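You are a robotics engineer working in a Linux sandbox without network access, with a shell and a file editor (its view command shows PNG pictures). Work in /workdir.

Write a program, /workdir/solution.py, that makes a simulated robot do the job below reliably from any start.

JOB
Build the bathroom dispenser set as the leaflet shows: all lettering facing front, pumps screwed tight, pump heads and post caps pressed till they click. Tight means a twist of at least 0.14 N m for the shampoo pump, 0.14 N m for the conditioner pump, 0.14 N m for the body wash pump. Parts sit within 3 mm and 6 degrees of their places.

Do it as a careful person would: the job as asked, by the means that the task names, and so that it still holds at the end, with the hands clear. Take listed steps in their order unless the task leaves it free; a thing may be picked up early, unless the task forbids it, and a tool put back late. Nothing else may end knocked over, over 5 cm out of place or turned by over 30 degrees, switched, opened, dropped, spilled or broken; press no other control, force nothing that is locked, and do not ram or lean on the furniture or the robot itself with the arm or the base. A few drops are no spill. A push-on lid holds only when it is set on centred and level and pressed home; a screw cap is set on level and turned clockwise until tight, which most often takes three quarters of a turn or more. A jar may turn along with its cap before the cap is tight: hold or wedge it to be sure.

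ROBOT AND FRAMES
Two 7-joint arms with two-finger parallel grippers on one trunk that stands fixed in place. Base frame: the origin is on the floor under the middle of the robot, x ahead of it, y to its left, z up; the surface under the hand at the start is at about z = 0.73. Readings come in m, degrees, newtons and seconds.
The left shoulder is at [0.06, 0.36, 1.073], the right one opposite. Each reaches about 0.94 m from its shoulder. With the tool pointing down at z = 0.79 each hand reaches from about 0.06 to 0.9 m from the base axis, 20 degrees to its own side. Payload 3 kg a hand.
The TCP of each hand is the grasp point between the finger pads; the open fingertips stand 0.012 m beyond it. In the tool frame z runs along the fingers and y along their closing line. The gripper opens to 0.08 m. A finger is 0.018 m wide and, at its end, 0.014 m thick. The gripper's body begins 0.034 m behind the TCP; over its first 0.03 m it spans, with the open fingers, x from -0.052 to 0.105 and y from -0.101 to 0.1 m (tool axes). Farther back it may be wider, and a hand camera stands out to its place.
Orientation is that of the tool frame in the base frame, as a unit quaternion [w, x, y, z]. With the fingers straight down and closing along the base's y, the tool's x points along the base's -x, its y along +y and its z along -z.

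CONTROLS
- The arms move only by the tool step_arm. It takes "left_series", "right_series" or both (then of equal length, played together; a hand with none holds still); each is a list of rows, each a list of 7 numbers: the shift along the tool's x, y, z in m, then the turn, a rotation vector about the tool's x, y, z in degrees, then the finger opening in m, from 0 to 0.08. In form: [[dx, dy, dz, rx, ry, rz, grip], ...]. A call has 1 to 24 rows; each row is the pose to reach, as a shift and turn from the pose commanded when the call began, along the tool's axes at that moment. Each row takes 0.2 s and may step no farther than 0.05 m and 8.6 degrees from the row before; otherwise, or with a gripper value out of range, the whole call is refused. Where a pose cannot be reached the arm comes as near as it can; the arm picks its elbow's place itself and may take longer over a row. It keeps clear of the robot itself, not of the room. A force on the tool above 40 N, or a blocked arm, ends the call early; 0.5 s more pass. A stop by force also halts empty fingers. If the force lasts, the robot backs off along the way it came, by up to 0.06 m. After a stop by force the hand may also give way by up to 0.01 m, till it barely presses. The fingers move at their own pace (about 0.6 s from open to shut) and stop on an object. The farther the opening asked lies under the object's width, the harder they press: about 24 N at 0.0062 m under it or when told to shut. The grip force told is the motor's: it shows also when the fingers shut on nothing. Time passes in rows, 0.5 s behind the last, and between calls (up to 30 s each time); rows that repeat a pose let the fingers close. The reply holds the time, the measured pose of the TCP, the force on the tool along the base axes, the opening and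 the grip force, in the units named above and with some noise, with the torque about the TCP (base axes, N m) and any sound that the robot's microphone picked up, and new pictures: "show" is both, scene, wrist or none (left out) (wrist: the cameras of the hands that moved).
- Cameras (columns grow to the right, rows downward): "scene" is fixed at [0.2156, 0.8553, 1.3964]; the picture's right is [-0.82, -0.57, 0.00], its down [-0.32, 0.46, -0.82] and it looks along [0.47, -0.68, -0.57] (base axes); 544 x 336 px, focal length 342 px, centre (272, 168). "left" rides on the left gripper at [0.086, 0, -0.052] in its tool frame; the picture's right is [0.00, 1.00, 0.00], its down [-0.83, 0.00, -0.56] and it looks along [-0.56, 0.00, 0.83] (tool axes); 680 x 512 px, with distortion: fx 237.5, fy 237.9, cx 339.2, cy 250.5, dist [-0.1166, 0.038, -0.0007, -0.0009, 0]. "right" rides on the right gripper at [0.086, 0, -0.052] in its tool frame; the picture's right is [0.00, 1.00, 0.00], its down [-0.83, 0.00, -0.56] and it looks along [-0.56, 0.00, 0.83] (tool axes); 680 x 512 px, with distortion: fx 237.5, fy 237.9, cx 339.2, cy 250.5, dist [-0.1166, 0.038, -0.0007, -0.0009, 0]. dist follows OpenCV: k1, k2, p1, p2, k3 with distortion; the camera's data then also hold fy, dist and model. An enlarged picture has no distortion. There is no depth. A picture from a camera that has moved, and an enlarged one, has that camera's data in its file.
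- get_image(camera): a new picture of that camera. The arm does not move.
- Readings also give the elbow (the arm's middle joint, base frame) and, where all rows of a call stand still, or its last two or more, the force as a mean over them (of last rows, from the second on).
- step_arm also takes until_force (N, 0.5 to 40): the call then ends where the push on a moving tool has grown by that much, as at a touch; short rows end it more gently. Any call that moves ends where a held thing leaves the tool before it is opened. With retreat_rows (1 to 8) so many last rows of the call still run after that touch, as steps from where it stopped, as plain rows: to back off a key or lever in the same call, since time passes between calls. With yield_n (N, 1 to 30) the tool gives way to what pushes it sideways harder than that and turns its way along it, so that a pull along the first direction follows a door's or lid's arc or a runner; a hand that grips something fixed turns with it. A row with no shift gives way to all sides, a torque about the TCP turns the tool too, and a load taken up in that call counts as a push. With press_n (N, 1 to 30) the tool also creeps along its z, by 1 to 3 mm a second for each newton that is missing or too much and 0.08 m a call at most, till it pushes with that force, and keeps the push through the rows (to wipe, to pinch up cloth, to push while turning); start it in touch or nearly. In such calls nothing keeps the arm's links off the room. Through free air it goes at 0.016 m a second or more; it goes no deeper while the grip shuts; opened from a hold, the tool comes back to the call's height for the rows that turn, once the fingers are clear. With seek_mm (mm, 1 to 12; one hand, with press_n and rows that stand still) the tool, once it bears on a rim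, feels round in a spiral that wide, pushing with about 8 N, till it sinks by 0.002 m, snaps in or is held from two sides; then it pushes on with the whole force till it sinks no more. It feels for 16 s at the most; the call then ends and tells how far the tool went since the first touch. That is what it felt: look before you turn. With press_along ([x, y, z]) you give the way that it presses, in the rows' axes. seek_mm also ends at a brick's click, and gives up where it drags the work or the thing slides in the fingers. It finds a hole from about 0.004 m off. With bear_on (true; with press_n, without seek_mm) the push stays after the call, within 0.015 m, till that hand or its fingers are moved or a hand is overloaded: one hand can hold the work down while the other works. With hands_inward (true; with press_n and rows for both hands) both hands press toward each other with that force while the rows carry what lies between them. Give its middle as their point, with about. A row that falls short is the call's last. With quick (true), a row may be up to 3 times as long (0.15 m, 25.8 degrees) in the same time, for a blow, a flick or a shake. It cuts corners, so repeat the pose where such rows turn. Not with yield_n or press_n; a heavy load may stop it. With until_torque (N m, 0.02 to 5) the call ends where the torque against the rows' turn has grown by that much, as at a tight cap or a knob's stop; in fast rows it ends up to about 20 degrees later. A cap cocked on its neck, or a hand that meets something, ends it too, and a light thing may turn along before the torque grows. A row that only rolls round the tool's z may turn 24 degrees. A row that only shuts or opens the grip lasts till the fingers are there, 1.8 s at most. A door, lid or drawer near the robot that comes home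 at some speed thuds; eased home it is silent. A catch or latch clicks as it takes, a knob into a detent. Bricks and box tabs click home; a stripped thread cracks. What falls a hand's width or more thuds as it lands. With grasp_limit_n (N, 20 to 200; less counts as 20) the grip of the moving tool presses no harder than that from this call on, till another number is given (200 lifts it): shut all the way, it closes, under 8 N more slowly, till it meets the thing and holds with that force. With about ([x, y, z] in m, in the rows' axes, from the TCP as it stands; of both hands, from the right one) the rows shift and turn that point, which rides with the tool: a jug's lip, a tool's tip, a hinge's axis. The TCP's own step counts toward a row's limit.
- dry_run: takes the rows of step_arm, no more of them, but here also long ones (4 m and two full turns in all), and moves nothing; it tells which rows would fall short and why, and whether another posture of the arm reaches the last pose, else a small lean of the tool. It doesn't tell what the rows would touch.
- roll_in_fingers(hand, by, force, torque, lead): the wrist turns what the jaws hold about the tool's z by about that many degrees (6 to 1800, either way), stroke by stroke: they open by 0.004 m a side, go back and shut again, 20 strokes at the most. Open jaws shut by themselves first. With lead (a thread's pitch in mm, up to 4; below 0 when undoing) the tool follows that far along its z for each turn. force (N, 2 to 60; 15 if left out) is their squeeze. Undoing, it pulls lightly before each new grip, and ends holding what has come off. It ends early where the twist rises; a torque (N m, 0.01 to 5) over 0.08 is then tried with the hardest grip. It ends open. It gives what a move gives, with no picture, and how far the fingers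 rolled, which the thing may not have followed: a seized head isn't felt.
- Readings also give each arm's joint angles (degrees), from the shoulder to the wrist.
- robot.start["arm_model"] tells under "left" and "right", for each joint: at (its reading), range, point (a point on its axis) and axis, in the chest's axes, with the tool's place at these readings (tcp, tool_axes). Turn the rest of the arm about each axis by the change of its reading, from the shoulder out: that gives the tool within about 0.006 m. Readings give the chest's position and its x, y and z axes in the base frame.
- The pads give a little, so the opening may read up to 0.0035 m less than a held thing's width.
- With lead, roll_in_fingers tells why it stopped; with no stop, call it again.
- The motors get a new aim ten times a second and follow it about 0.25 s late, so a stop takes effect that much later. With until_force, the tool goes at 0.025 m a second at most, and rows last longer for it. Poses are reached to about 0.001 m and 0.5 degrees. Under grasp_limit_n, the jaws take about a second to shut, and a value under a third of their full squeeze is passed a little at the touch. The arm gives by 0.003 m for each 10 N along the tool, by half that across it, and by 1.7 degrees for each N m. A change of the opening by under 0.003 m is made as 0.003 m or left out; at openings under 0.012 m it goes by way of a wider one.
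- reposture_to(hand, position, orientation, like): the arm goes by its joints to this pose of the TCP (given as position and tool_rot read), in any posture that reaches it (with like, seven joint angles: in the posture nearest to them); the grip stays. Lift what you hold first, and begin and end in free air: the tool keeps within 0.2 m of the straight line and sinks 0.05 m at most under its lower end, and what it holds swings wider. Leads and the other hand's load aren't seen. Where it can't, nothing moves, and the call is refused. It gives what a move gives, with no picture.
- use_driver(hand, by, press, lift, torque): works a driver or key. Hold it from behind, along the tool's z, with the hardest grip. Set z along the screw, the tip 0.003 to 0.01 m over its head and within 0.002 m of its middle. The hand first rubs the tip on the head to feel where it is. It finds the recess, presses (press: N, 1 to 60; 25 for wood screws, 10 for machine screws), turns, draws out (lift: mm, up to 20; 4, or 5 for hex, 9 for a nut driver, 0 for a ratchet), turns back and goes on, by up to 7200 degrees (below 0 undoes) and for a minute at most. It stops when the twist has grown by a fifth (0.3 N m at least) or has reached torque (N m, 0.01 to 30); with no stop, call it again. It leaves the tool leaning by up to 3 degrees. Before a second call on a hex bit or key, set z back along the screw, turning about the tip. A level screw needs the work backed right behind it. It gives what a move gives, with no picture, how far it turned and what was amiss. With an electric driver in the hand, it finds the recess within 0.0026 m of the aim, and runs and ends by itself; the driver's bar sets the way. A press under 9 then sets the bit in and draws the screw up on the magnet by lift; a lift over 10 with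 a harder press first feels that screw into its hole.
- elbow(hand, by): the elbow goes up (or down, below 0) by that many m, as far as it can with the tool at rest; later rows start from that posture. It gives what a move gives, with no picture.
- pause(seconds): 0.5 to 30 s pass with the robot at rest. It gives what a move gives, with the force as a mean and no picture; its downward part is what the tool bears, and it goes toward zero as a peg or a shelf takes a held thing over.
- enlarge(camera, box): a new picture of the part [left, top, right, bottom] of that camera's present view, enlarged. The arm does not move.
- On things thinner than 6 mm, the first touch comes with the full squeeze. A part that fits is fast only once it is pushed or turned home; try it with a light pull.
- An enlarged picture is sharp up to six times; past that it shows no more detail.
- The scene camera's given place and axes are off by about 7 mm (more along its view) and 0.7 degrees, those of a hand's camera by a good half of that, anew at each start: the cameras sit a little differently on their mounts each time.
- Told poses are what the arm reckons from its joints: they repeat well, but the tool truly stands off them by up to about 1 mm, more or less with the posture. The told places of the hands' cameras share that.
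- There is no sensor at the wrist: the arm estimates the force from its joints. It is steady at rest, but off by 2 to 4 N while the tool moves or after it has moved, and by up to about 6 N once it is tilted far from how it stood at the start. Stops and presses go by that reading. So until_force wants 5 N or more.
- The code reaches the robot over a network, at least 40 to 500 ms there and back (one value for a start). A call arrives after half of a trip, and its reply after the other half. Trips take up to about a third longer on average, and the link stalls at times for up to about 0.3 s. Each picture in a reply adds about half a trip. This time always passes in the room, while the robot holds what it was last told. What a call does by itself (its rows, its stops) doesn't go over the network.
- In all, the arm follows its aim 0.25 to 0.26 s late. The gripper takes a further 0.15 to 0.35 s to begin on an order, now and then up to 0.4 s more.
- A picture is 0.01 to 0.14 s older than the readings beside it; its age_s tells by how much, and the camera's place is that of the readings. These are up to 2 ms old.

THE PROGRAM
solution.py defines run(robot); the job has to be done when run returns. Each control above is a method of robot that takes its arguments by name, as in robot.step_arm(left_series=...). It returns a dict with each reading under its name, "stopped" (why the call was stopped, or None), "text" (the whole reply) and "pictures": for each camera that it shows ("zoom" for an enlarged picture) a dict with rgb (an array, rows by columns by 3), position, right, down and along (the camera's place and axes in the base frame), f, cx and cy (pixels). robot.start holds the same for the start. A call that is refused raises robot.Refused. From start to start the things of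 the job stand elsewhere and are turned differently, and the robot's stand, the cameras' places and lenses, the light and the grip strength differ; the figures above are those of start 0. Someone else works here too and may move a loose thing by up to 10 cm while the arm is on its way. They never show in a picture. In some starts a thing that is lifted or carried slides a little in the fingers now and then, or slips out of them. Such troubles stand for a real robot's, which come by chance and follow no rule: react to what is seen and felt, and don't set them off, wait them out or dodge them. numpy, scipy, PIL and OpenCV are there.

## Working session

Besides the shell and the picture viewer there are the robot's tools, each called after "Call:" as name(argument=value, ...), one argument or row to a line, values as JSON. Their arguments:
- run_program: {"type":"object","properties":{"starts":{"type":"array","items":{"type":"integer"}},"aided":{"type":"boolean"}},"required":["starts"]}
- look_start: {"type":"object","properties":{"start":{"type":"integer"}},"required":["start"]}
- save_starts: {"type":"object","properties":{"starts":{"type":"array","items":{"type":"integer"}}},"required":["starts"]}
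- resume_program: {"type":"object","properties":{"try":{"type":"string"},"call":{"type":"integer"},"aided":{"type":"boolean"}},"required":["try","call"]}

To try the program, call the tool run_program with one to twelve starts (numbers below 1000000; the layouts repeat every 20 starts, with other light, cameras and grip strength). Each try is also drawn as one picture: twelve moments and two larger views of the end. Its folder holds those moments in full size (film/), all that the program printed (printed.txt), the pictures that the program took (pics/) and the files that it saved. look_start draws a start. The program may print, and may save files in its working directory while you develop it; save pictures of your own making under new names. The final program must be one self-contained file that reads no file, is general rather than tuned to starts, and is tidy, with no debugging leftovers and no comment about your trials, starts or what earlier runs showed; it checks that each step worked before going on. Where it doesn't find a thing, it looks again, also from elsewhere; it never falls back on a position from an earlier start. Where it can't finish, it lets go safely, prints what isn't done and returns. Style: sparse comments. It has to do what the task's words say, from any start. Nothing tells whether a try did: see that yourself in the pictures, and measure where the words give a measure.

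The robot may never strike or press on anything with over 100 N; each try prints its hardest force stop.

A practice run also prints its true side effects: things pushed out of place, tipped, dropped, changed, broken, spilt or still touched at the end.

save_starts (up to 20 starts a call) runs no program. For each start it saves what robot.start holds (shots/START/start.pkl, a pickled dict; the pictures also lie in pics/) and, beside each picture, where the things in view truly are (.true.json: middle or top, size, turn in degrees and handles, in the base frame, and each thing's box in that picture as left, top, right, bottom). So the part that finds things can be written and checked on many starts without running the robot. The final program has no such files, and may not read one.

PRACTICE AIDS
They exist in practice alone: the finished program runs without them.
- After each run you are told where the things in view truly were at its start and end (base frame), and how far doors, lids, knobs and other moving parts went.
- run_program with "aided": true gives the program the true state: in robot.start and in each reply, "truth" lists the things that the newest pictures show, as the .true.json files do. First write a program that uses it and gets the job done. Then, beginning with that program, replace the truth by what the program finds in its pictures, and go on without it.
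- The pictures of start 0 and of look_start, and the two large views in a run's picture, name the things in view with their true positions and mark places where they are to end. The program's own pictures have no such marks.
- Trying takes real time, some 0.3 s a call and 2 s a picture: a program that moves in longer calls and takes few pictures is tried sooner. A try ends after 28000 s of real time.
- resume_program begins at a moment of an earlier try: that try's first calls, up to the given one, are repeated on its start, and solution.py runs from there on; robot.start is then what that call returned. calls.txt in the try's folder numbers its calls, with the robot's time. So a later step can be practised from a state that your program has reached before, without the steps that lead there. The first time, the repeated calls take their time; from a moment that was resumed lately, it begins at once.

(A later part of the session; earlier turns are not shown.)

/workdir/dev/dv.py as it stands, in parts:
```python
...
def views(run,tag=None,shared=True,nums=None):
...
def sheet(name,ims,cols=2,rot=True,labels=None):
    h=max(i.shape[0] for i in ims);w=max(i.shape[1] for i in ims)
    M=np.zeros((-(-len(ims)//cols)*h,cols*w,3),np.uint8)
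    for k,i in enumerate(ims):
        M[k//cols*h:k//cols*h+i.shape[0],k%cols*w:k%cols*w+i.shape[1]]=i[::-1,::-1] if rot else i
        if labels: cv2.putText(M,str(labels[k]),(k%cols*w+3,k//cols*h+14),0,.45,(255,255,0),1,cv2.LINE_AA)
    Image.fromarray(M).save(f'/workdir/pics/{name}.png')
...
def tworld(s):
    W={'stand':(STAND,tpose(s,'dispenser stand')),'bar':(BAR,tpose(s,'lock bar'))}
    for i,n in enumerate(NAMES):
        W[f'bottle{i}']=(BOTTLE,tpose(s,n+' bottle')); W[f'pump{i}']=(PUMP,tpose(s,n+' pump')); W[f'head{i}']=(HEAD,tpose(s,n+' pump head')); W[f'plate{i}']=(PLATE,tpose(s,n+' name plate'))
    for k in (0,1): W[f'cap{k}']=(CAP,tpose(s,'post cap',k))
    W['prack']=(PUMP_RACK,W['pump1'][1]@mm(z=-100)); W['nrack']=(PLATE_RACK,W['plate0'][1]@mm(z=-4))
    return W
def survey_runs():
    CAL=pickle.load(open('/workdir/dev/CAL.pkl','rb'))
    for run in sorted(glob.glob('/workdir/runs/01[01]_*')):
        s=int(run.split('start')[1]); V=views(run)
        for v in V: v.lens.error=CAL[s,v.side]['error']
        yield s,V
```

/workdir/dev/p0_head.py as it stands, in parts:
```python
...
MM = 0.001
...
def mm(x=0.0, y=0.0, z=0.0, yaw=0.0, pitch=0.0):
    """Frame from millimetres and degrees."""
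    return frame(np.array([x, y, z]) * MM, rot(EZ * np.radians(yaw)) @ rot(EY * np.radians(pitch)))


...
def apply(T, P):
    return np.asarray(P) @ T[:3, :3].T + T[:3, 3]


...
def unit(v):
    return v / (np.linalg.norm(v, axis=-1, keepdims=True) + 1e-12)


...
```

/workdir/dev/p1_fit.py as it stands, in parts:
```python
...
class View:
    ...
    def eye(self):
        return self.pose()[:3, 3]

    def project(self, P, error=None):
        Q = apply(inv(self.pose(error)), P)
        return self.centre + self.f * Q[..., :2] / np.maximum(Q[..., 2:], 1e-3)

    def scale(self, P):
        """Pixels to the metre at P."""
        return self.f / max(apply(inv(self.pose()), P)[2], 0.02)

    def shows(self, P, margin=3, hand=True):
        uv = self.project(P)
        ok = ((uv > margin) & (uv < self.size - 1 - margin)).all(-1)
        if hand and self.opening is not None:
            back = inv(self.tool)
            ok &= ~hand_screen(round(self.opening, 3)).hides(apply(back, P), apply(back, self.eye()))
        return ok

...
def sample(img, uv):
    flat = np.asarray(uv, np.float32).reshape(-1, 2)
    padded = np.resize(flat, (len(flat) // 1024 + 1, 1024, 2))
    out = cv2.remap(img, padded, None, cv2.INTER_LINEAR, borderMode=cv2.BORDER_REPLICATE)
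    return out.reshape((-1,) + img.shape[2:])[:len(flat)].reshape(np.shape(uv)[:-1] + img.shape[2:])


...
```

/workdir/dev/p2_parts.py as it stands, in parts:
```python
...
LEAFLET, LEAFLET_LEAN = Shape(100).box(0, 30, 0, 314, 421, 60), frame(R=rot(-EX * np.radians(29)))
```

```bash
cd /workdir; cat dev/p4_scene.py dev/hook.py dev/dv.py dev/t22.py
```

```text
# ---------------------------------------------------------------- finding the things

# Tints against the table's: log red/green, log blue/green, their tolerance, least and most log brightness.
TABLE, DARK, LIGHT = (0, 0, 0.05, -0.8, 0.5), (0.125, -0.07, 0.06, -4, -0.25), (0.135, -0.1, 0.075, -0.5, 2)
GOLD, WOOD = (0.33, -0.75, 0.22, -2, 2), (0.36, -0.45, 0.14, -1.5, 1)
BROWN, GREEN = (0.62, -0.45, 0.24, -4, -0.3), (-0.14, -0.38, 0.13, -2, 0.3)


def tint(rgb):
    log = np.log(rgb + 6.0)
    return np.stack([log[..., 0] - log[..., 1], log[..., 2] - log[..., 1], log.mean(-1)], -1)


def tints(view, P):
    return tint(sample(view.tone(), view.project(P))) - view.lens.table


def is_colour(t, colour):
    a, b, tolerance, low, high = colour
    return (np.hypot(t[..., 0] - a, t[..., 1] - b) < tolerance) & (t[..., 2] > low) & (t[..., 2] < high)


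def table_tint(views, level):
    """The tint of the table, the bluest large surface ahead of the robot."""
    P = np.array([(x, y, level) for x in np.arange(0.45, 0.85, 0.01) for y in np.arange(-0.4, 0.4, 0.01)])
    t = np.concatenate([tint(sample(v.tone(), v.project(P[v.shows(P)]))) for v in views])
    blue = t[:, 1] - t[:, 0]
    return np.median(t[np.abs(blue - np.percentile(blue, 85)) < 0.05], 0)


class Thing:
    """patch: length, width and height (mm) of a level area of its colour; period: its symmetry (degrees)."""

    def __init__(self, name, shape, colour, patch, period, rest=np.eye(4), goal=None):
        self.name, self.shape, self.colour, self.patch, self.period = name, shape, colour, patch, period
        self.rest, self.goal = rest, goal
        self.pose, self.placed = None, False

    def turns(self, step):
        return np.arange(0, self.period, step) if self.period else [0]


class Plan:
    """The table from above, cell by cell, as the survey pictures show it."""
    CELL, CORNER, SIZE = 3 * MM, np.array([0.22, -0.75]), (300, 510)

    def __init__(self, views, level):
        self.views, self.level, self._tints = views, level, {}
        self.cells = np.stack(np.meshgrid(*map(np.arange, self.SIZE), indexing='ij'), -1) * self.CELL + self.CORNER
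        self.bare = self.share(0, TABLE) > 0.2
        blobs, _ = ndimage.label(ndimage.binary_opening(self.bare, iterations=3))
        top = self.cells[blobs == 1 + np.bincount(blobs.ravel())[1:].argmax()]
        middle, size, angle = cv2.minAreaRect((top / MM).astype(np.float32))
        self.size = np.array(size if abs(wrap(angle, 180)) < 45 else size[::-1])
        self.table = mm(*middle, level / MM, wrap(angle, 90))
        self.open = self.inside(self.table, *(self.size - 6))

    def inside(self, T, length, width):
        Q = (self.cells - T[:2, 3]) @ rot(EZ * np.radians(yaw_of(T)))[:2, :2]
        return (np.abs(Q) < np.array([length, width]) * MM / 2).all(-1)

    def share(self, height, colour):
        """For each cell, the share of the views that show the colour at this height over it."""
        if height not in self._tints:
            P = np.c_[self.cells.reshape(-1, 2), np.full(np.prod(self.SIZE), self.level + height * MM)]
            seen = [(v, np.nonzero(v.shows(P, hand=False))[0]) for v in self.views]
            self._tints[height] = [(i, tints(v, P[i])) for v, i in seen]
        votes, count = np.zeros((2, np.prod(self.SIZE)), np.float32)
        for i, t in self._tints[height]:
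            votes[i] += is_colour(t, colour)
            count[i] += 1
        return (votes / np.maximum(count, 1)).reshape(self.SIZE)

    def peaks(self, image, template, radius, yaws, keep):
        """Where template(x, y) fits the image best: (score, x, y, yaw)."""
        ticks = np.arange(-int(radius * MM / self.CELL), int(radius * MM / self.CELL) + 1) * self.CELL / MM
        u, v = np.meshgrid(ticks, ticks, indexing='ij')
        scores = []
        for a in np.radians(yaws):
            kernel = np.float32(template(u * np.cos(a) + v * np.sin(a), v * np.cos(a) - u * np.sin(a)))
            scores.append(cv2.filter2D(np.float32(image), -1, kernel / kernel[kernel > 0].sum()))
        best, turn = np.max(scores, 0), np.argmax(scores, 0)
        found = []
        while len(found) < keep and best.max() > 0.25:
            i = np.unravel_index(best.argmax(), best.shape)
            found.append((best[i], *(self.cells[i] / MM), yaws[turn[i]]))
            best[np.linalg.norm(self.cells - self.cells[i], axis=-1) < 1.5 * radius * MM] = 0
        return found

    def nearest(self, point, count=3):
        views = [v for v in self.views if v.shows(point[None], 25)[0]]
        return sorted(views, key=lambda v: np.linalg.norm(v.eye() - point))[:count]

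    def find(self, thing, others):
        """The thing's pose by its colour and outline, or None."""
        length, width, *heights = thing.patch
        image = self.open * np.prod([(1 - self.share(h, TABLE)) ** 2 for h in heights], 0)
        if thing.colour:
            image *= self.share(heights[0], thing.colour)
        long = length > width

        def template(x, y):
            return (np.maximum(abs(x / length), abs(y / width)) if long else np.hypot(x, y) / length) < 0.5

        best = (1.1, None)
        for score, x, y, yaw in self.peaks(image, template, 0.6 * length, np.arange(0, 180 if long else 1, 4), 7):
            yaws = [yaw + a + d for a in thing.turns(180) for d in range(-6, 7, 2)] if long else thing.turns(9)
            poses = [mm(x, y, self.level / MM, a) @ thing.rest for a in yaws]
            views = self.nearest(poses[0][:3, 3])
            if views and score + 0.9 > best[0]:
                T = search(thing.shape, poses, views, 6 + length / 16, 2, others)[0][1]
                T, share = fit(thing.shape, T, views, reach=(3, 2, 1.5), others=others)
                best = max(best, (score + share, T), key=lambda pair: pair[0])
        thing.score = best[0]
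        return best[1]

    def find_leaflet(self):
        """The foot of the leaflet, by the piece of the table that it covers, or None."""
        def template(x, y):
            inner, outer = (abs(x) < 210) & (y > 0) & (y < 130), (abs(x) < 235) & (y > -25) & (y < 130)
            return inner - 1.5 * (outer & ~inner)

        for score, x, y, yaw in self.peaks(~self.bare & self.open, template, 270, np.arange(-110, -69), 1):
            if score > 0.6:
                return mm(x, y, self.level / MM, yaw)
        return None

# ---- dev hooks
import pickle, time, os
_n=[0]; _calls=[0]; TAG=['']; TRUTH={}
_look=Arm.look
def _look2(self,*a,**k):
    v=_look(self,*a,**k); _n[0]+=1
    v.name=f'v{_n[0]:03d}'
    pickle.dump(dict(pic=dict(v.pic_raw,rgb=None),tcp=v.tool[:3,3],opening=v.opening,mount=self.lens.mount,error=self.lens.error.copy(),side=self.side,tag=TAG[0],call=_calls[0],joints=self.joints),open(v.name+'.pkl','wb'))
    return v
Arm.look=_look2
_vi=View.__init__
def _vi2(self,pic,*a,**k):
    _vi(self,pic,*a,**k); self.pic_raw={k:v for k,v in pic.items() if k!='rgb'}
View.__init__=_vi2
class Spy:
    def __init__(s,r): s.r=r; s.start=r.start; s.Refused=r.Refused; s.t=0; s.took(r.start)
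    def took(s,r):
        s.t=r.get('time_s',s.t)
        for t in r.get('truth') or []:
            TRUTH[t['name']]=t
    def __getattr__(s,n):
        f=getattr(s.r,n)
        def g(**k):
            r=f(**k); _calls[0]+=1; s.took(r); return r
        return g
def show(T): return f"({T[0,3]*1000:.2f} {T[1,3]*1000:.2f} {T[2,3]*1000:.2f} yaw {yaw_of(T):.2f} tilt {tilt_of(T):.2f})"
import pickle,glob,os,sys,json,time
for f in sorted(glob.glob('/workdir/dev/p[0-9]*_*.py')): exec(compile(open(f).read(),f,'exec'))
from PIL import Image
def rundir(n): return n if isinstance(n,str) else glob.glob(f'/workdir/runs/{n:03d}_*')[0]
def views(run,tag=None,shared=True,nums=None):
    run=rundir(run); out=[]; lenses={}
    pngs=sorted(glob.glob(run+'/pics/*_zoom.png'),key=lambda f:int(os.path.basename(f).split('_')[0]))
    fs=sorted(glob.glob(run+'/v[0-9]*.pkl'),key=lambda f:int(os.path.basename(f)[1:-4]))
    pngs=pngs[len(pngs)-len(fs):]
    for k,(f,png) in enumerate(zip(fs,pngs)):
        if nums and k+1 not in nums: continue
        d=pickle.load(open(f,'rb'))
        if tag and not any(d['tag'].startswith(t) for t in ([tag] if isinstance(tag,str) else tag)): continue
        L=lenses.setdefault(d['side'],Lens(d['mount'])) if shared else Lens(d['mount'])
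        L.error=d['error']
        v=View(dict(d['pic'],rgb=np.array(Image.open(png).convert('RGB'))),L,d['tcp'],d['opening']); v.d=d; v.tag=d['tag']; v.side=d['side']; v.num=k+1
        out.append(v)
    return out
def truth(start):
    T={}
    for c in ['scene','left','right']:
        for t in json.load(open(f'/workdir/shots/{start%20}/pics/000_{c}.true.json'))['things']:
            T[(t['name'],tuple(t['centre']))]=t
    return list(T.values())
def draw(view,items=(),scale=1,others=()):
    im=cv2.resize(view.rgb,None,fx=scale,fy=scale,interpolation=cv2.INTER_CUBIC if scale>1 else cv2.INTER_AREA)
    im=(255*(im/255.)**0.8).astype(np.uint8)
    for shape,T in items:
        Q,uv,n,w=view.edges(shape,T,others)
        for p in uv: cv2.circle(im,tuple(np.round(((p+.5)*scale-.5)*16).astype(int)),11,(255,0,0),-1,cv2.LINE_AA,4)
    return im
def sheet(name,ims,cols=2,rot=True,labels=None):
    h=max(i.shape[0] for i in ims);w=max(i.shape[1] for i in ims)
    M=np.zeros((-(-len(ims)//cols)*h,cols*w,3),np.uint8)
    for k,i in enumerate(ims):
        M[k//cols*h:k//cols*h+i.shape[0],k%cols*w:k%cols*w+i.shape[1]]=i[::-1,::-1] if rot else i
        if labels: cv2.putText(M,str(labels[k]),(k%cols*w+3,k//cols*h+14),0,.45,(255,255,0),1,cv2.LINE_AA)
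    Image.fromarray(M).save(f'/workdir/pics/{name}.png')
def show(T): return f"({T[0,3]*1000:.2f} {T[1,3]*1000:.2f} {T[2,3]*1000:.2f} yaw {yaw_of(T):.2f} tilt {tilt_of(T):.2f})"
def dims(make,par,sets,names=None,iters=6,reach=0.8,verbose=True,free=(1,1,0,0,0,1)):
    from scipy.spatial import cKDTree
    par=dict(par); names=names or list(par)
    for it in range(iters):
        sh=make(**par); rows=[];Js=[];Ws=[]
        shs={k:make(**{**par,k:par[k]+1e-3}) for k in names}
        for S in sets:
            S[0],q=fit(sh,S[0],S[1],free,(reach,reach)); T=S[0]
            for v in S[1]:
                Q,uv,n,w=v.edges(sh,T)
                if not len(Q): continue
                px=max(1.5,reach*MM*v.scale(T[:3,3])); off,tr=find_edges(v,uv,n,px); J=[]
                for k in names:
                    Q2,uv2,_,_=v.edges(shs[k],T)
                    d,i=cKDTree(Q2).query(Q); uv2=np.where(d[:,None]<1e-5,uv2[i],uv)
                    J.append(((uv2-uv)*n).sum(1)/1e-3)
                Js.append(np.array(J).T);rows.append(off);Ws.append(np.c_[w*tr,np.full(len(w),px*.4)])
        J=np.vstack(Js);e=np.concatenate(rows);W0=np.vstack(Ws);d=np.zeros(len(names))
        for _ in range(8):
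            W=W0[:,0]/(1+((e-J@d)/W0[:,1])**2)**2
            d=np.linalg.solve(J.T@(J*W[:,None])+0.3*np.eye(len(d)),J.T@(W*e))
        for k,x in zip(names,d): par[k]+=x
    if verbose: print({k:round(float(v),2) for k,v in par.items()},'rms',np.sqrt((W*(e-J@d)**2).sum()/W.sum()).round(3))
    return par
def tpose(start,name,k=0):
    t=[t for t in truth(start) if t['name']==name][k]; c=np.array(t['centre'])*1000; z=t['foot_top_z'][0]*1000
    T=mm(c[0],c[1],z,t['yaw'])
    if name.endswith('head'): T=T@mm(0,12,0)
    if name.endswith('pump'): T=T@mm(0,0,84)
    return T
def calib(V,side,T0,use=('stand','survey','far'),fingers=True,verbose=True):
    vs=[v for v in V if v.side==side]; lens=vs[0].lens; lens.error=np.zeros(6)
    S=[]
    fv=[v for v in vs if v.tag=='fingers'][0]
    if fingers:
        if fv.opening is not None: fv.gap=fv.opening; fv.opening=None
        S.append(Sight(finger_edges(fv.gap),fv.tool,[fv],np.zeros(6)))
    st=Sight(STAND,T0,[v for v in vs if v.tag in use],(1,1,.003,0,0,1))
    refine(S+[st],(7,6,5,4,3,2.5,2,1.5,1.2,.8,.6,.6),lens)
    if verbose: print(side,np.round(lens.error*1000,2),show(st.pose),[round(s.share,2) for s in S+[st]])
    return st.pose
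def defaults(f):
    import inspect
    return {k:v.default for k,v in inspect.signature(f).parameters.items()}
NAMES=('shampoo','conditioner','body wash')
def tworld(s):
    W={'stand':(STAND,tpose(s,'dispenser stand')),'bar':(BAR,tpose(s,'lock bar'))}
    for i,n in enumerate(NAMES):
        W[f'bottle{i}']=(BOTTLE,tpose(s,n+' bottle')); W[f'pump{i}']=(PUMP,tpose(s,n+' pump')); W[f'head{i}']=(HEAD,tpose(s,n+' pump head')); W[f'plate{i}']=(PLATE,tpose(s,n+' name plate'))
    for k in (0,1): W[f'cap{k}']=(CAP,tpose(s,'post cap',k))
    W['prack']=(PUMP_RACK,W['pump1'][1]@mm(z=-100)); W['nrack']=(PLATE_RACK,W['plate0'][1]@mm(z=-4))
    return W
def survey_runs():
    CAL=pickle.load(open('/workdir/dev/CAL.pkl','rb'))
    for run in sorted(glob.glob('/workdir/runs/01[01]_*')):
        s=int(run.split('start')[1]); V=views(run)
        for v in V: v.lens.error=CAL[s,v.side]['error']
        yield s,V
from dv import *
LEAF={}
for s,V in survey_runs():
    t0=time.time()
    vs=[v for v in V if v.tag in('survey','far')]
    for side in('left','right'):
        q=[v for v in vs if v.side==side]; q[0].lens.table=table_tint(q,.73)
    plan=Plan(vs,.7302); W=tworld(s)
    lf=plan.find_leaflet(); LEAF[s]=(lf,plan.table,plan.size)
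    print(s,'table',show(plan.table),plan.size.round(),'leaflet',show(inv(plan.table)@lf),round(time.time()-t0,1))
    plan.open&=~plan.inside(lf@mm(0,150),432,308)
    things=[Thing('prack',PUMP_RACK,WOOD,(190,44,5,96),180),Thing('stand',STAND,DARK,(240,100,5),360),
      *[Thing(f'bottle{i}',BOTTLE,c,(46,46,70,17),90) for i,c in enumerate((BROWN,GREEN,LIGHT))],
      Thing('nrack',PLATE_RACK,WOOD,(230,34,5),180),Thing('bar',BAR,LIGHT,(240,40,17),180,mm(z=12)),
      *[Thing(f'head{i}',HEAD,None,(22,22,17),360) for i,c in enumerate((GOLD,DARK,LIGHT))],
      *[Thing(f'cap{i}',CAP,DARK,(16,16,5),0) for i in(0,1)]]
    others=[]; out=[]
    for th in things:
        th.pose=plan.find(th,others)
        if th.pose is None: out.append(th.name+' NONE'); continue
        others.append((th.shape,th.pose))
        plan.open&=~plan.inside(th.pose,th.patch[0]+14,th.patch[1]+(26 if th.name=='prack' else 14))
        if th.shape is HEAD: plan.open&=~plan.inside(th.pose@mm(0,-22),16,36)
        Ts=[W[k][1] for k in W if k==th.name or k[:3]==th.name[:3] in('cap','hea')]
        T=min(Ts,key=lambda T:apart(T,th.pose)[0]); d=apart(T,th.pose)[0]*1000; a=wrap(yaw_of(th.pose)-yaw_of(T),th.period or 1e-6)
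        out.append(f'{th.name[:1]+th.name[-2:]} {th.score:.2f}'+(f' BAD {d:.1f} {a:.1f}' if d>2 or abs(a)>2 else ''))
    print('   ',', '.join(out),round(time.time()-t0,1))
pickle.dump(LEAF,open('LEAF.pkl','wb'))
```

```bash
cd /workdir; cat dev/t14f.py dev/x7.py dev/x8.py dev/lay.py; ls pics runs; cat shots/0/pics/000_scene.true.json | head -80
```

```text
from dv import *
np.set_printoptions(suppress=True,linewidth=200)
def finger_start(fv):
    gap=fv.opening; fv.opening=None; sh=finger_edges(gap)
    sc,F=search(sh,[fv.tool@mm(z=dz) for dz in np.arange(-15,15.1,1.5)],[fv],14,0.8)[0]
    F,q=fit(sh,F,[fv],(1,1,1,0,0,0),(1,.7,.5,.4))
    fv.lens.error[:3]-=fv.told[:3,:3].T@(F[:3,3]-fv.tool[:3,3])
    return Sight(sh,fv.tool,[fv],(3e-4,3e-4,0,0,0,0)),sc,q
def run(robot):
    robot=Spy(robot); t0=time.time()
    L,R=Arm(robot,'left'),Arm(robot,'right')
    for arm,other,spots in ((R,L,((500,-400),(720,-400),(720,-130),(500,-130))),(L,R,((500,430),(720,430),(720,150),(500,150)))):
        other.go(mm(480,other.sign*450,1090)@DOWN)
        for x,y in spots:
            TAG[0]='survey'
            arm.go(mm(x,y,1090)@DOWN); arm.unwind()
            arm.look(box=[120,0,560,330])
        TAG[0]='fingers'; arm.look(box=[170,290,510,440])
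        def around(name,tag,z,dist,size,dys):
            st=np.array(TRUTH[name]['centre']); st[2]=z
            b=np.degrees(np.arctan2(st[1]-arm.shoulder[1],st[0]-arm.shoulder[0]))
            for dy in dys:
                T=arm.facing(st,dist,b+dy*arm.sign,0,15)
                if arm.slack(T)<0: continue
                try:
                    arm.go(T); arm.unwind()
                except Trouble as e: print(e); continue
                TAG[0]=tag; arm.look(st+np.array([[x,y,z] for x in(-size,size) for y in (-size,size) for z in (-.03,.03)]))
            arm.go(raised(arm.aim,1.09-arm.aim[2,3]))
        around('dispenser stand','stand',.76,.27,.11,(-90,0,70))
        if int(TRUTH['dispenser stand']['centre'][0]*1000) in (661,662) :
            if arm is R: around('conditioner pump','prack',.79,.23,.09,(-80,0,70))
            else:
                around('shampoo name plate','nrack',.74,.24,.11,(-80,0,70))
                around('lock bar','bar',.74,.24,.11,(-80,0,70))
def run(robot):
    robot=Spy(robot); t0=time.time()
    L,R=Arm(robot,'left'),Arm(robot,'right')
    for arm,other,names in ((R,L,('shampoo pump head','body wash pump head','post cap','shampoo pump','conditioner pump')),(L,R,('shampoo bottle','body wash bottle','body wash name plate'))):
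        other.go(mm(480,other.sign*450,1090)@DOWN)
        arm.go(mm(720,arm.sign*400,1090)@DOWN); TAG[0]='survey'; arm.look(box=[120,0,560,330])
        TAG[0]='fingers'; arm.look(box=[170,290,510,440])
        def around(name,tag,z,dist,size,dys,off=15):
            st=np.array(TRUTH[name]['centre']); st[2]=z
            b=np.degrees(np.arctan2(st[1]-arm.shoulder[1],st[0]-arm.shoulder[0]))
            for k,dy in enumerate(dys):
                T=arm.facing(st,dist,b+dy*arm.sign,0,off)
                if arm.slack(T)<0: continue
                try:
                    if k==0: arm.go(raised(T,1.0-T[2,3]))
                    arm.go(T); arm.unwind()
                except Trouble as e: print(e); continue
                TAG[0]=tag; arm.look(st+np.array([[x,y,z] for x in(-size,size) for y in (-size,size) for z in (-size,size)]))
            arm.go(raised(arm.aim,1.0-arm.aim[2,3]))
        around('dispenser stand','stand',.76,.27,.09,(-90,0,70))
        for n in names:
            z=TRUTH[n]['centre'][2]
            if n.endswith('pump'): around(n,n,.845,.13,.022,(-100,-10,80),0)
            elif n.endswith('bottle'): around(n,n,.80,.19,.05,(-100,-10,80),0)
            else: around(n,n,z,.14,.025,(-100,-10,80),0)
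from dv import *
ims=[]
for s in range(20):
    im=np.full((260,480,3),235,np.uint8)
    def P(x,y): return (int(round((0.68-y)*400*16)),int(round((0.98-x)*400*16)))
    for t in truth(s):
        c=np.array(t['centre'][:2]); w,d=t['size'][:2]; a=np.radians(t['yaw'])
        R=np.array([[np.cos(a),-np.sin(a)],[np.sin(a),np.cos(a)]])
        pts=[c+R@np.array(q)*1 for q in ((-w/2,-d/2),(w/2,-d/2),(w/2,d/2),(-w/2,d/2))]
        n=t['name']; col=(140,70,20) if 'shampoo' in n else (0,140,0) if 'cond' in n else (120,120,255) if 'body' in n else (0,0,0)
        cv2.polylines(im,[np.array([P(*p) for p in pts])],True,col,1,cv2.LINE_AA,4)
        if 'stand' in n or 'bottle' in n or 'head' in n: cv2.line(im,P(*pts[0]),P(*pts[1]),(255,0,0),2,cv2.LINE_AA,4)
    for y in (.36,-.36): cv2.circle(im,P(.06,y),int(.79*400*16),(180,180,180),1,cv2.LINE_AA,4)
    for x in (.4,.6,.8): cv2.line(im,P(x,.68),P(x,.65),(0,0,0),1,cv2.LINE_AA,4)
    cv2.rectangle(im,(0,0),(479,259),(0,0,0))
    cv2.putText(im,str(s),(5,15),0,.5,(0,0,0))
    ims.append(im)
sheet('lay',ims,4,rot=False)
pics:
a.png
a10.png
a12.png
b.png
c.png
lay.png
leaf.png
s10.png
s16.png
scenes0.png
scenes1.png

runs:
002_start0
003_start0
004_start0
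005_start0
006_start0
007_start0
008_start0
009_start0
010_start10
010_start16
011_start0
011_start1
011_start14
011_start15
011_start18
011_start3
011_start6
011_start8
011_start9
012_start15
{"time_s": 0.0, "things": [{"name": "dispenser stand", "centre": [0.662, 0.017, 0.794], "size": [0.24, 0.1, 0.128], "yaw": -174.0, "tilt": 0, "foot_top_z": [0.73, 0.858], "box": [266, 134, 342, 195]}, {"name": "shampoo bottle", "centre": [0.559, 0.572, 0.791], "size": [0.048, 0.048, 0.122], "yaw": 22.0, "tilt": 0, "foot_top_z": [0.73, 0.852], "box": [196, 274, 228, 327]}, {"name": "shampoo name plate", "centre": [0.592, 0.309, 0.748], "size": [0.05, 0.004, 0.028], "yaw": -83.0, "tilt": 0, "foot_top_z": [0.734, 0.762], "box": [267, 222, 276, 241]}, {"name": "conditioner bottle", "centre": [0.753, 0.161, 0.791], "size": [0.048, 0.048, 0.122], "yaw": 62.0, "tilt": 0, "foot_top_z": [0.73, 0.852], "box": [247, 155, 266, 194]}, {"name": "conditioner name plate", "centre": [0.602, 0.228, 0.748], "size": [0.05, 0.004, 0.028], "yaw": -83.0, "tilt": 0, "foot_top_z": [0.734, 0.762], "box": [281, 205, 289, 222]}, {"name": "body wash bottle", "centre": [0.813, 0.582, 0.791], "size": [0.048, 0.048, 0.122], "yaw": -77.0, "tilt": 0, "foot_top_z": [0.73, 0.852], "box": [113, 226, 149, 274]}, {"name": "body wash name plate", "centre": [0.582, 0.391, 0.748], "size": [0.05, 0.004, 0.028], "yaw": -83.0, "tilt": 0, "foot_top_z": [0.734, 0.762], "box": [251, 242, 262, 263]}, {"name": "lock bar", "centre": [0.723, 0.38, 0.746], "size": [0.24, 0.04, 0.008], "yaw": -77.0, "tilt": 0, "foot_top_z": [0.742, 0.75], "box": [187, 199, 243, 263]}, {"name": "shampoo pump", "centre": [0.782, -0.137, 0.806], "size": [0.032, 0.032, 0.121], "yaw": -73.0, "tilt": 0, "foot_top_z": [0.746, 0.867], "box": [294, 115, 303, 127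]}, {"name": "shampoo pump head", "centre": [0.652, -0.248, 0.74], "size": [0.024, 0.048, 0.02], "yaw": -107.0, "tilt": 0, "foot_top_z": [0.73, 0.75], "box": [335, 139, 346, 146]}, {"name": "conditioner pump", "centre": [0.798, -0.193, 0.806], "size": [0.032, 0.032, 0.121], "yaw": -73.0, "tilt": 0, "foot_top_z": [0.746, 0.867], "box": [298, 109, 306, 120]}, {"name": "conditioner pump head", "centre": [0.622, -0.089, 0.74], "size": [0.024, 0.048, 0.02], "yaw": -111.0, "tilt": 0, "foot_top_z": [0.73, 0.75], "box": [323, 159, 334, 167]}, {"name": "body wash pump", "centre": [0.815, -0.249, 0.806], "size": [0.032, 0.032, 0.121], "yaw": -73.0, "tilt": 0, "foot_top_z": [0.746, 0.867], "box": [302, 103, 310, 131]}, {"name": "body wash pump head", "centre": [0.547, -0.153, 0.74], "size": [0.024, 0.048, 0.02], "yaw": -24.0, "tilt": 0, "foot_top_z": [0.73, 0.75], "box": [350, 159, 362, 167]}, {"name": "post cap", "centre": [0.712, -0.186, 0.739], "size": [0.018, 0.018, 0.019], "yaw": -58.0, "tilt": 0, "foot_top_z": [0.73, 0.749]}, {"name": "post cap", "centre": [0.716, -0.076, 0.739], "size": [0.018, 0.018, 0.019], "yaw": -90.0, "tilt": 0, "foot_top_z": [0.73, 0.749]}]}
```

View /workdir/start0/pics/000_scene.png

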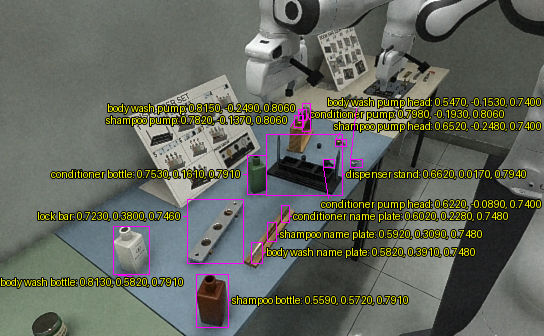

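View /workdir/pics/lay.png

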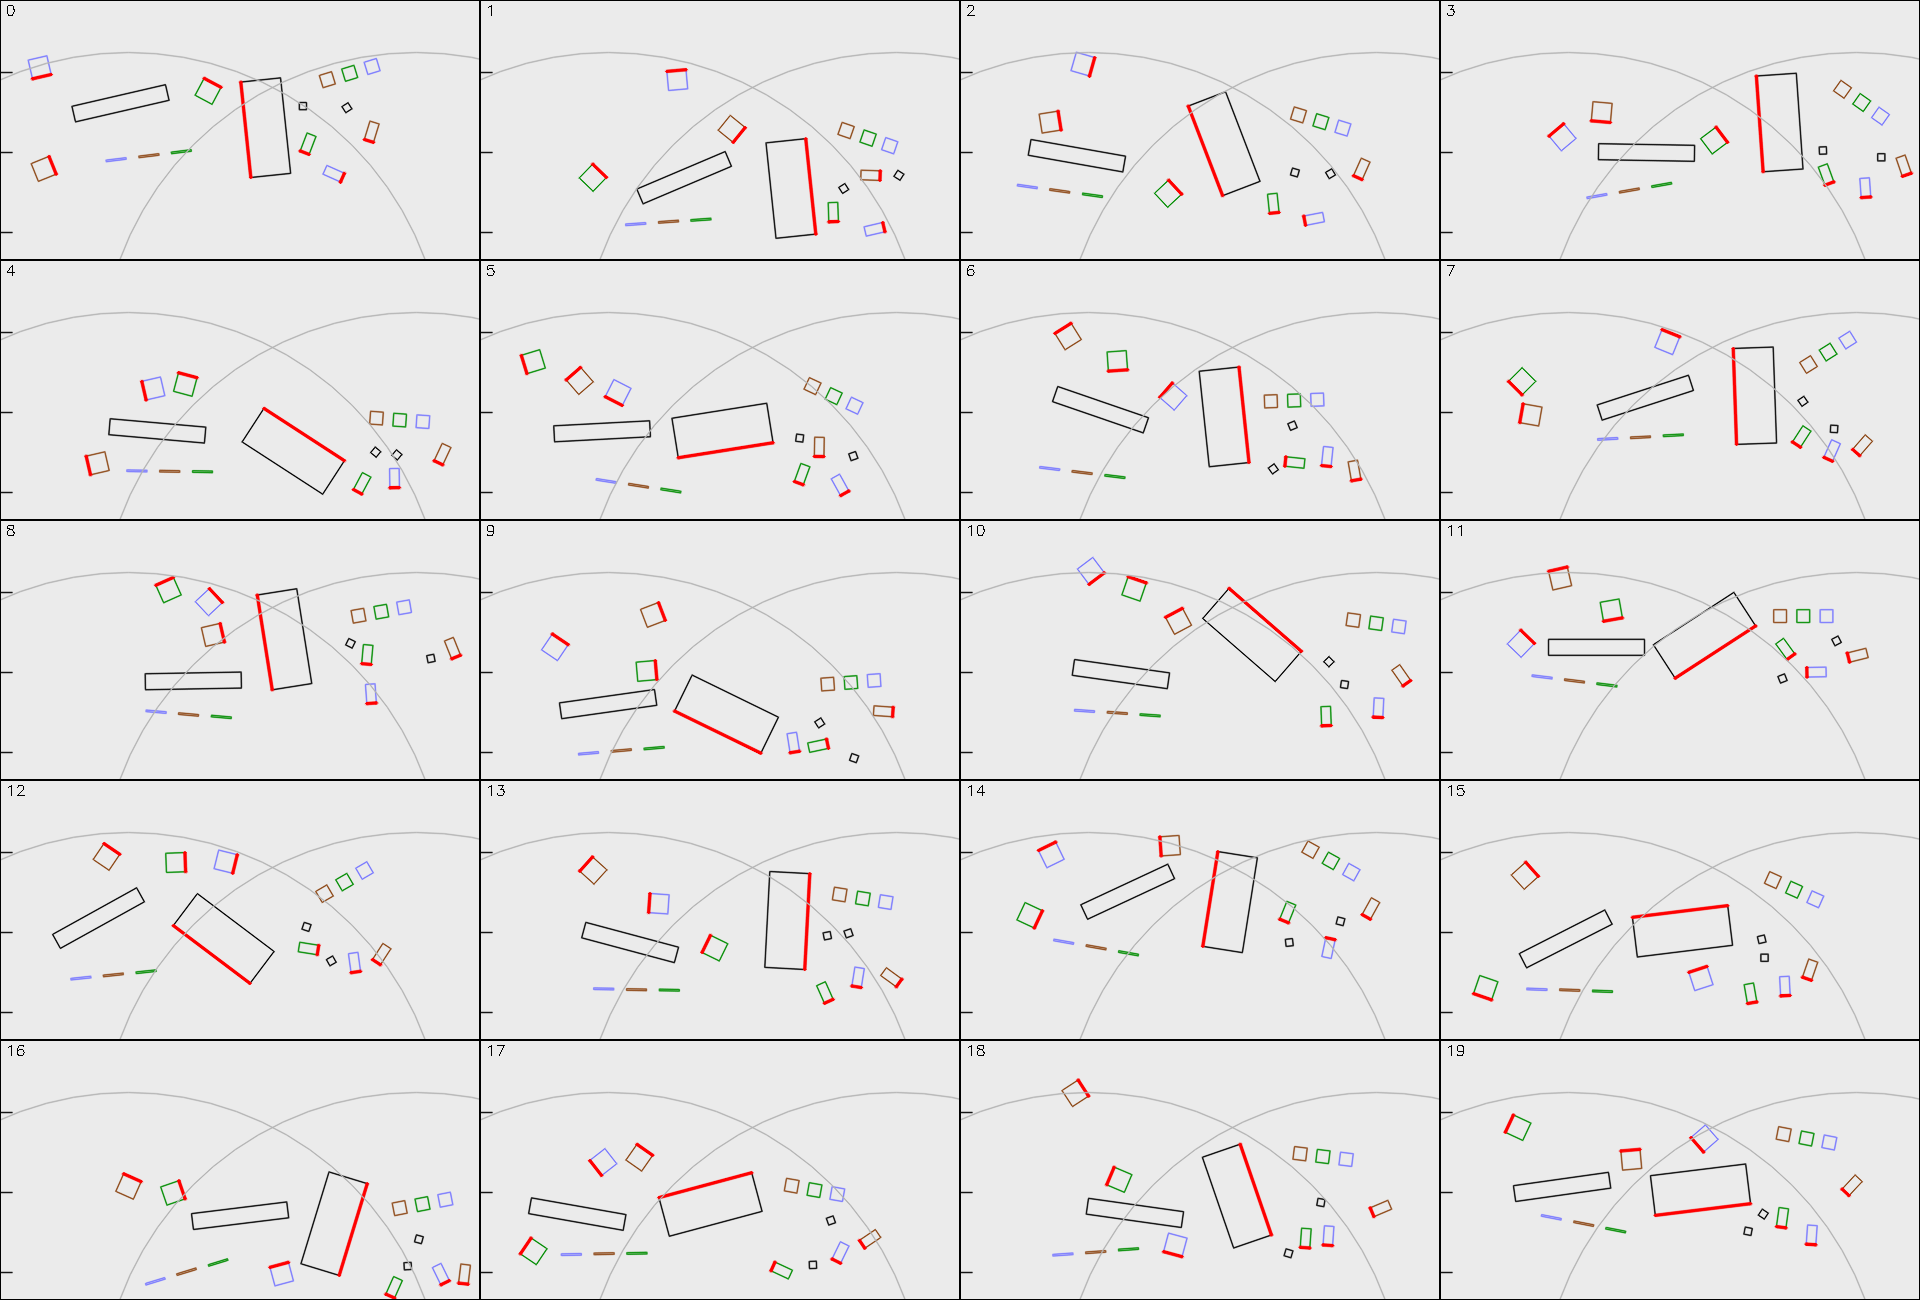

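View /workdir/pics/leaf.png

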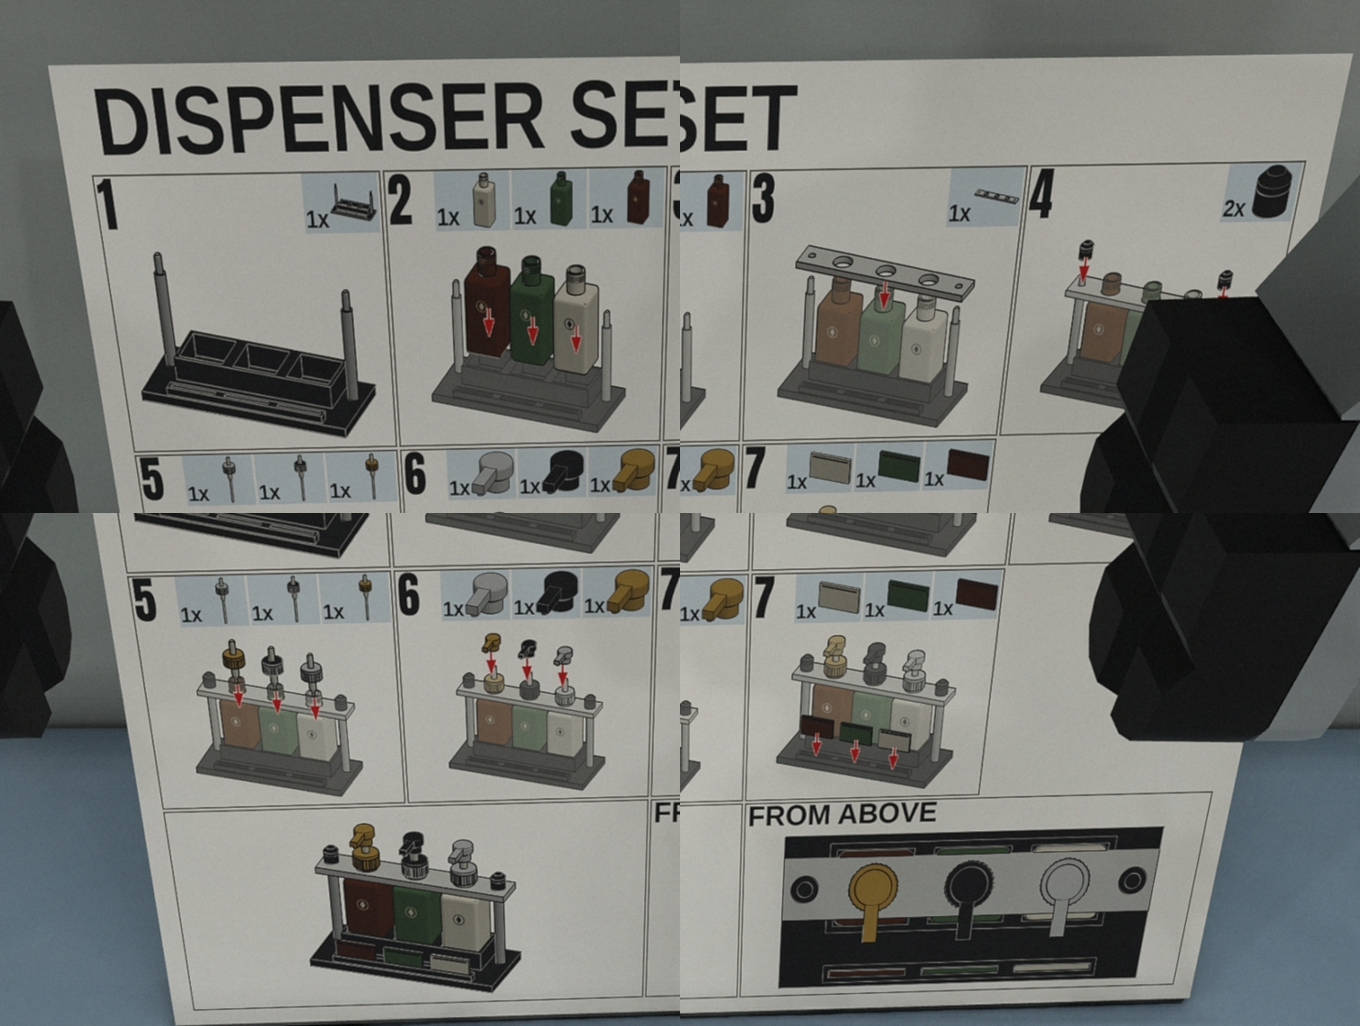

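```bash
cd /workdir/dev; cat > t25.py <<'EOF'
from dv import *
LEAF=pickle.load(open('LEAF.pkl','rb'))
def patch(v,T,xs,zs,y):
    P=np.array([[(x,y,z) for x in xs] for z in zs])*MM
    return sample(v.rgb,v.project(apply(T,P)))
ims=[];ims2=[];lab=[]
for s,V in survey_runs():
    vs=[v for v in V if v.tag in('survey','far','stand')]
    T=LEAF[s][0]@LEAFLET_LEAN
    c=apply(T,np.array([[x,0,z] for x in(-.2,.2) for z in (0.01,.3)]))
    v=max(vs,key=lambda v:v.shows(c).sum()+v.scale(c.mean(0))/1e4)
    ims.append(patch(v,T,np.arange(-210,210,1.),np.arange(314,0,-1.),0))
    W=tworld(s)
    for i in range(3):
        row=[]
        for k in range(4):
            T=W[f'bottle{i}'][1]@mm(yaw=90*k); m=apply(T,np.array([0,-.024,.05]))
            def q(v):
                return (unit(v.eye()-m)@-T[:3,1])*v.scale(m)*v.shows(m[None],20)[0]
            v=max(vs,key=q)
            p=patch(v,T,np.arange(-24,24,1.),np.arange(96,0,-1.),-24)
            if q(v)<=0: p[:]=(0,0,80)
            p=np.clip(p*(110/max(np.median(p),5)),0,255).astype(np.uint8)
            cv2.putText(p,f'{q(v):.0f}',(0,10),0,.35,(255,255,0))
            row.append(p)
        ims2.append(np.hstack(row+[np.zeros((96,8,3),np.uint8)]))
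sheet('a',ims,4,rot=False); sheet('b',ims2,6,rot=False)
V=views(12); print([(v.num,v.tag) for v in V])
sheet('c',[cv2.resize(v.rgb,None,fx=.6,fy=.6,interpolation=cv2.INTER_AREA) for v in V if 'bottle' in v.tag or 'plate' in v.tag],4)
EOF
python3 t25.py
```

```text
[(1, 'survey'), (2, 'fingers'), (3, 'stand'), (4, 'stand'), (5, 'stand'), (6, 'shampoo pump head'), (7, 'shampoo pump head'), (8, 'shampoo pump head'), (9, 'body wash pump head'), (10, 'body wash pump head'), (11, 'body wash pump head'), (12, 'post cap'), (13, 'post cap'), (14, 'post cap'), (15, 'shampoo pump'), (16, 'shampoo pump'), (17, 'shampoo pump'), (18, 'conditioner pump'), (19, 'conditioner pump'), (20, 'conditioner pump'), (21, 'survey'), (22, 'fingers'), (23, 'stand'), (24, 'stand'), (25, 'stand'), (26, 'shampoo bottle'), (27, 'shampoo bottle'), (28, 'shampoo bottle'), (29, 'body wash bottle'), (30, 'body wash bottle'), (31, 'body wash bottle'), (32, 'body wash name plate'), (33, 'body wash name plate'), (34, 'body wash name plate')]
```

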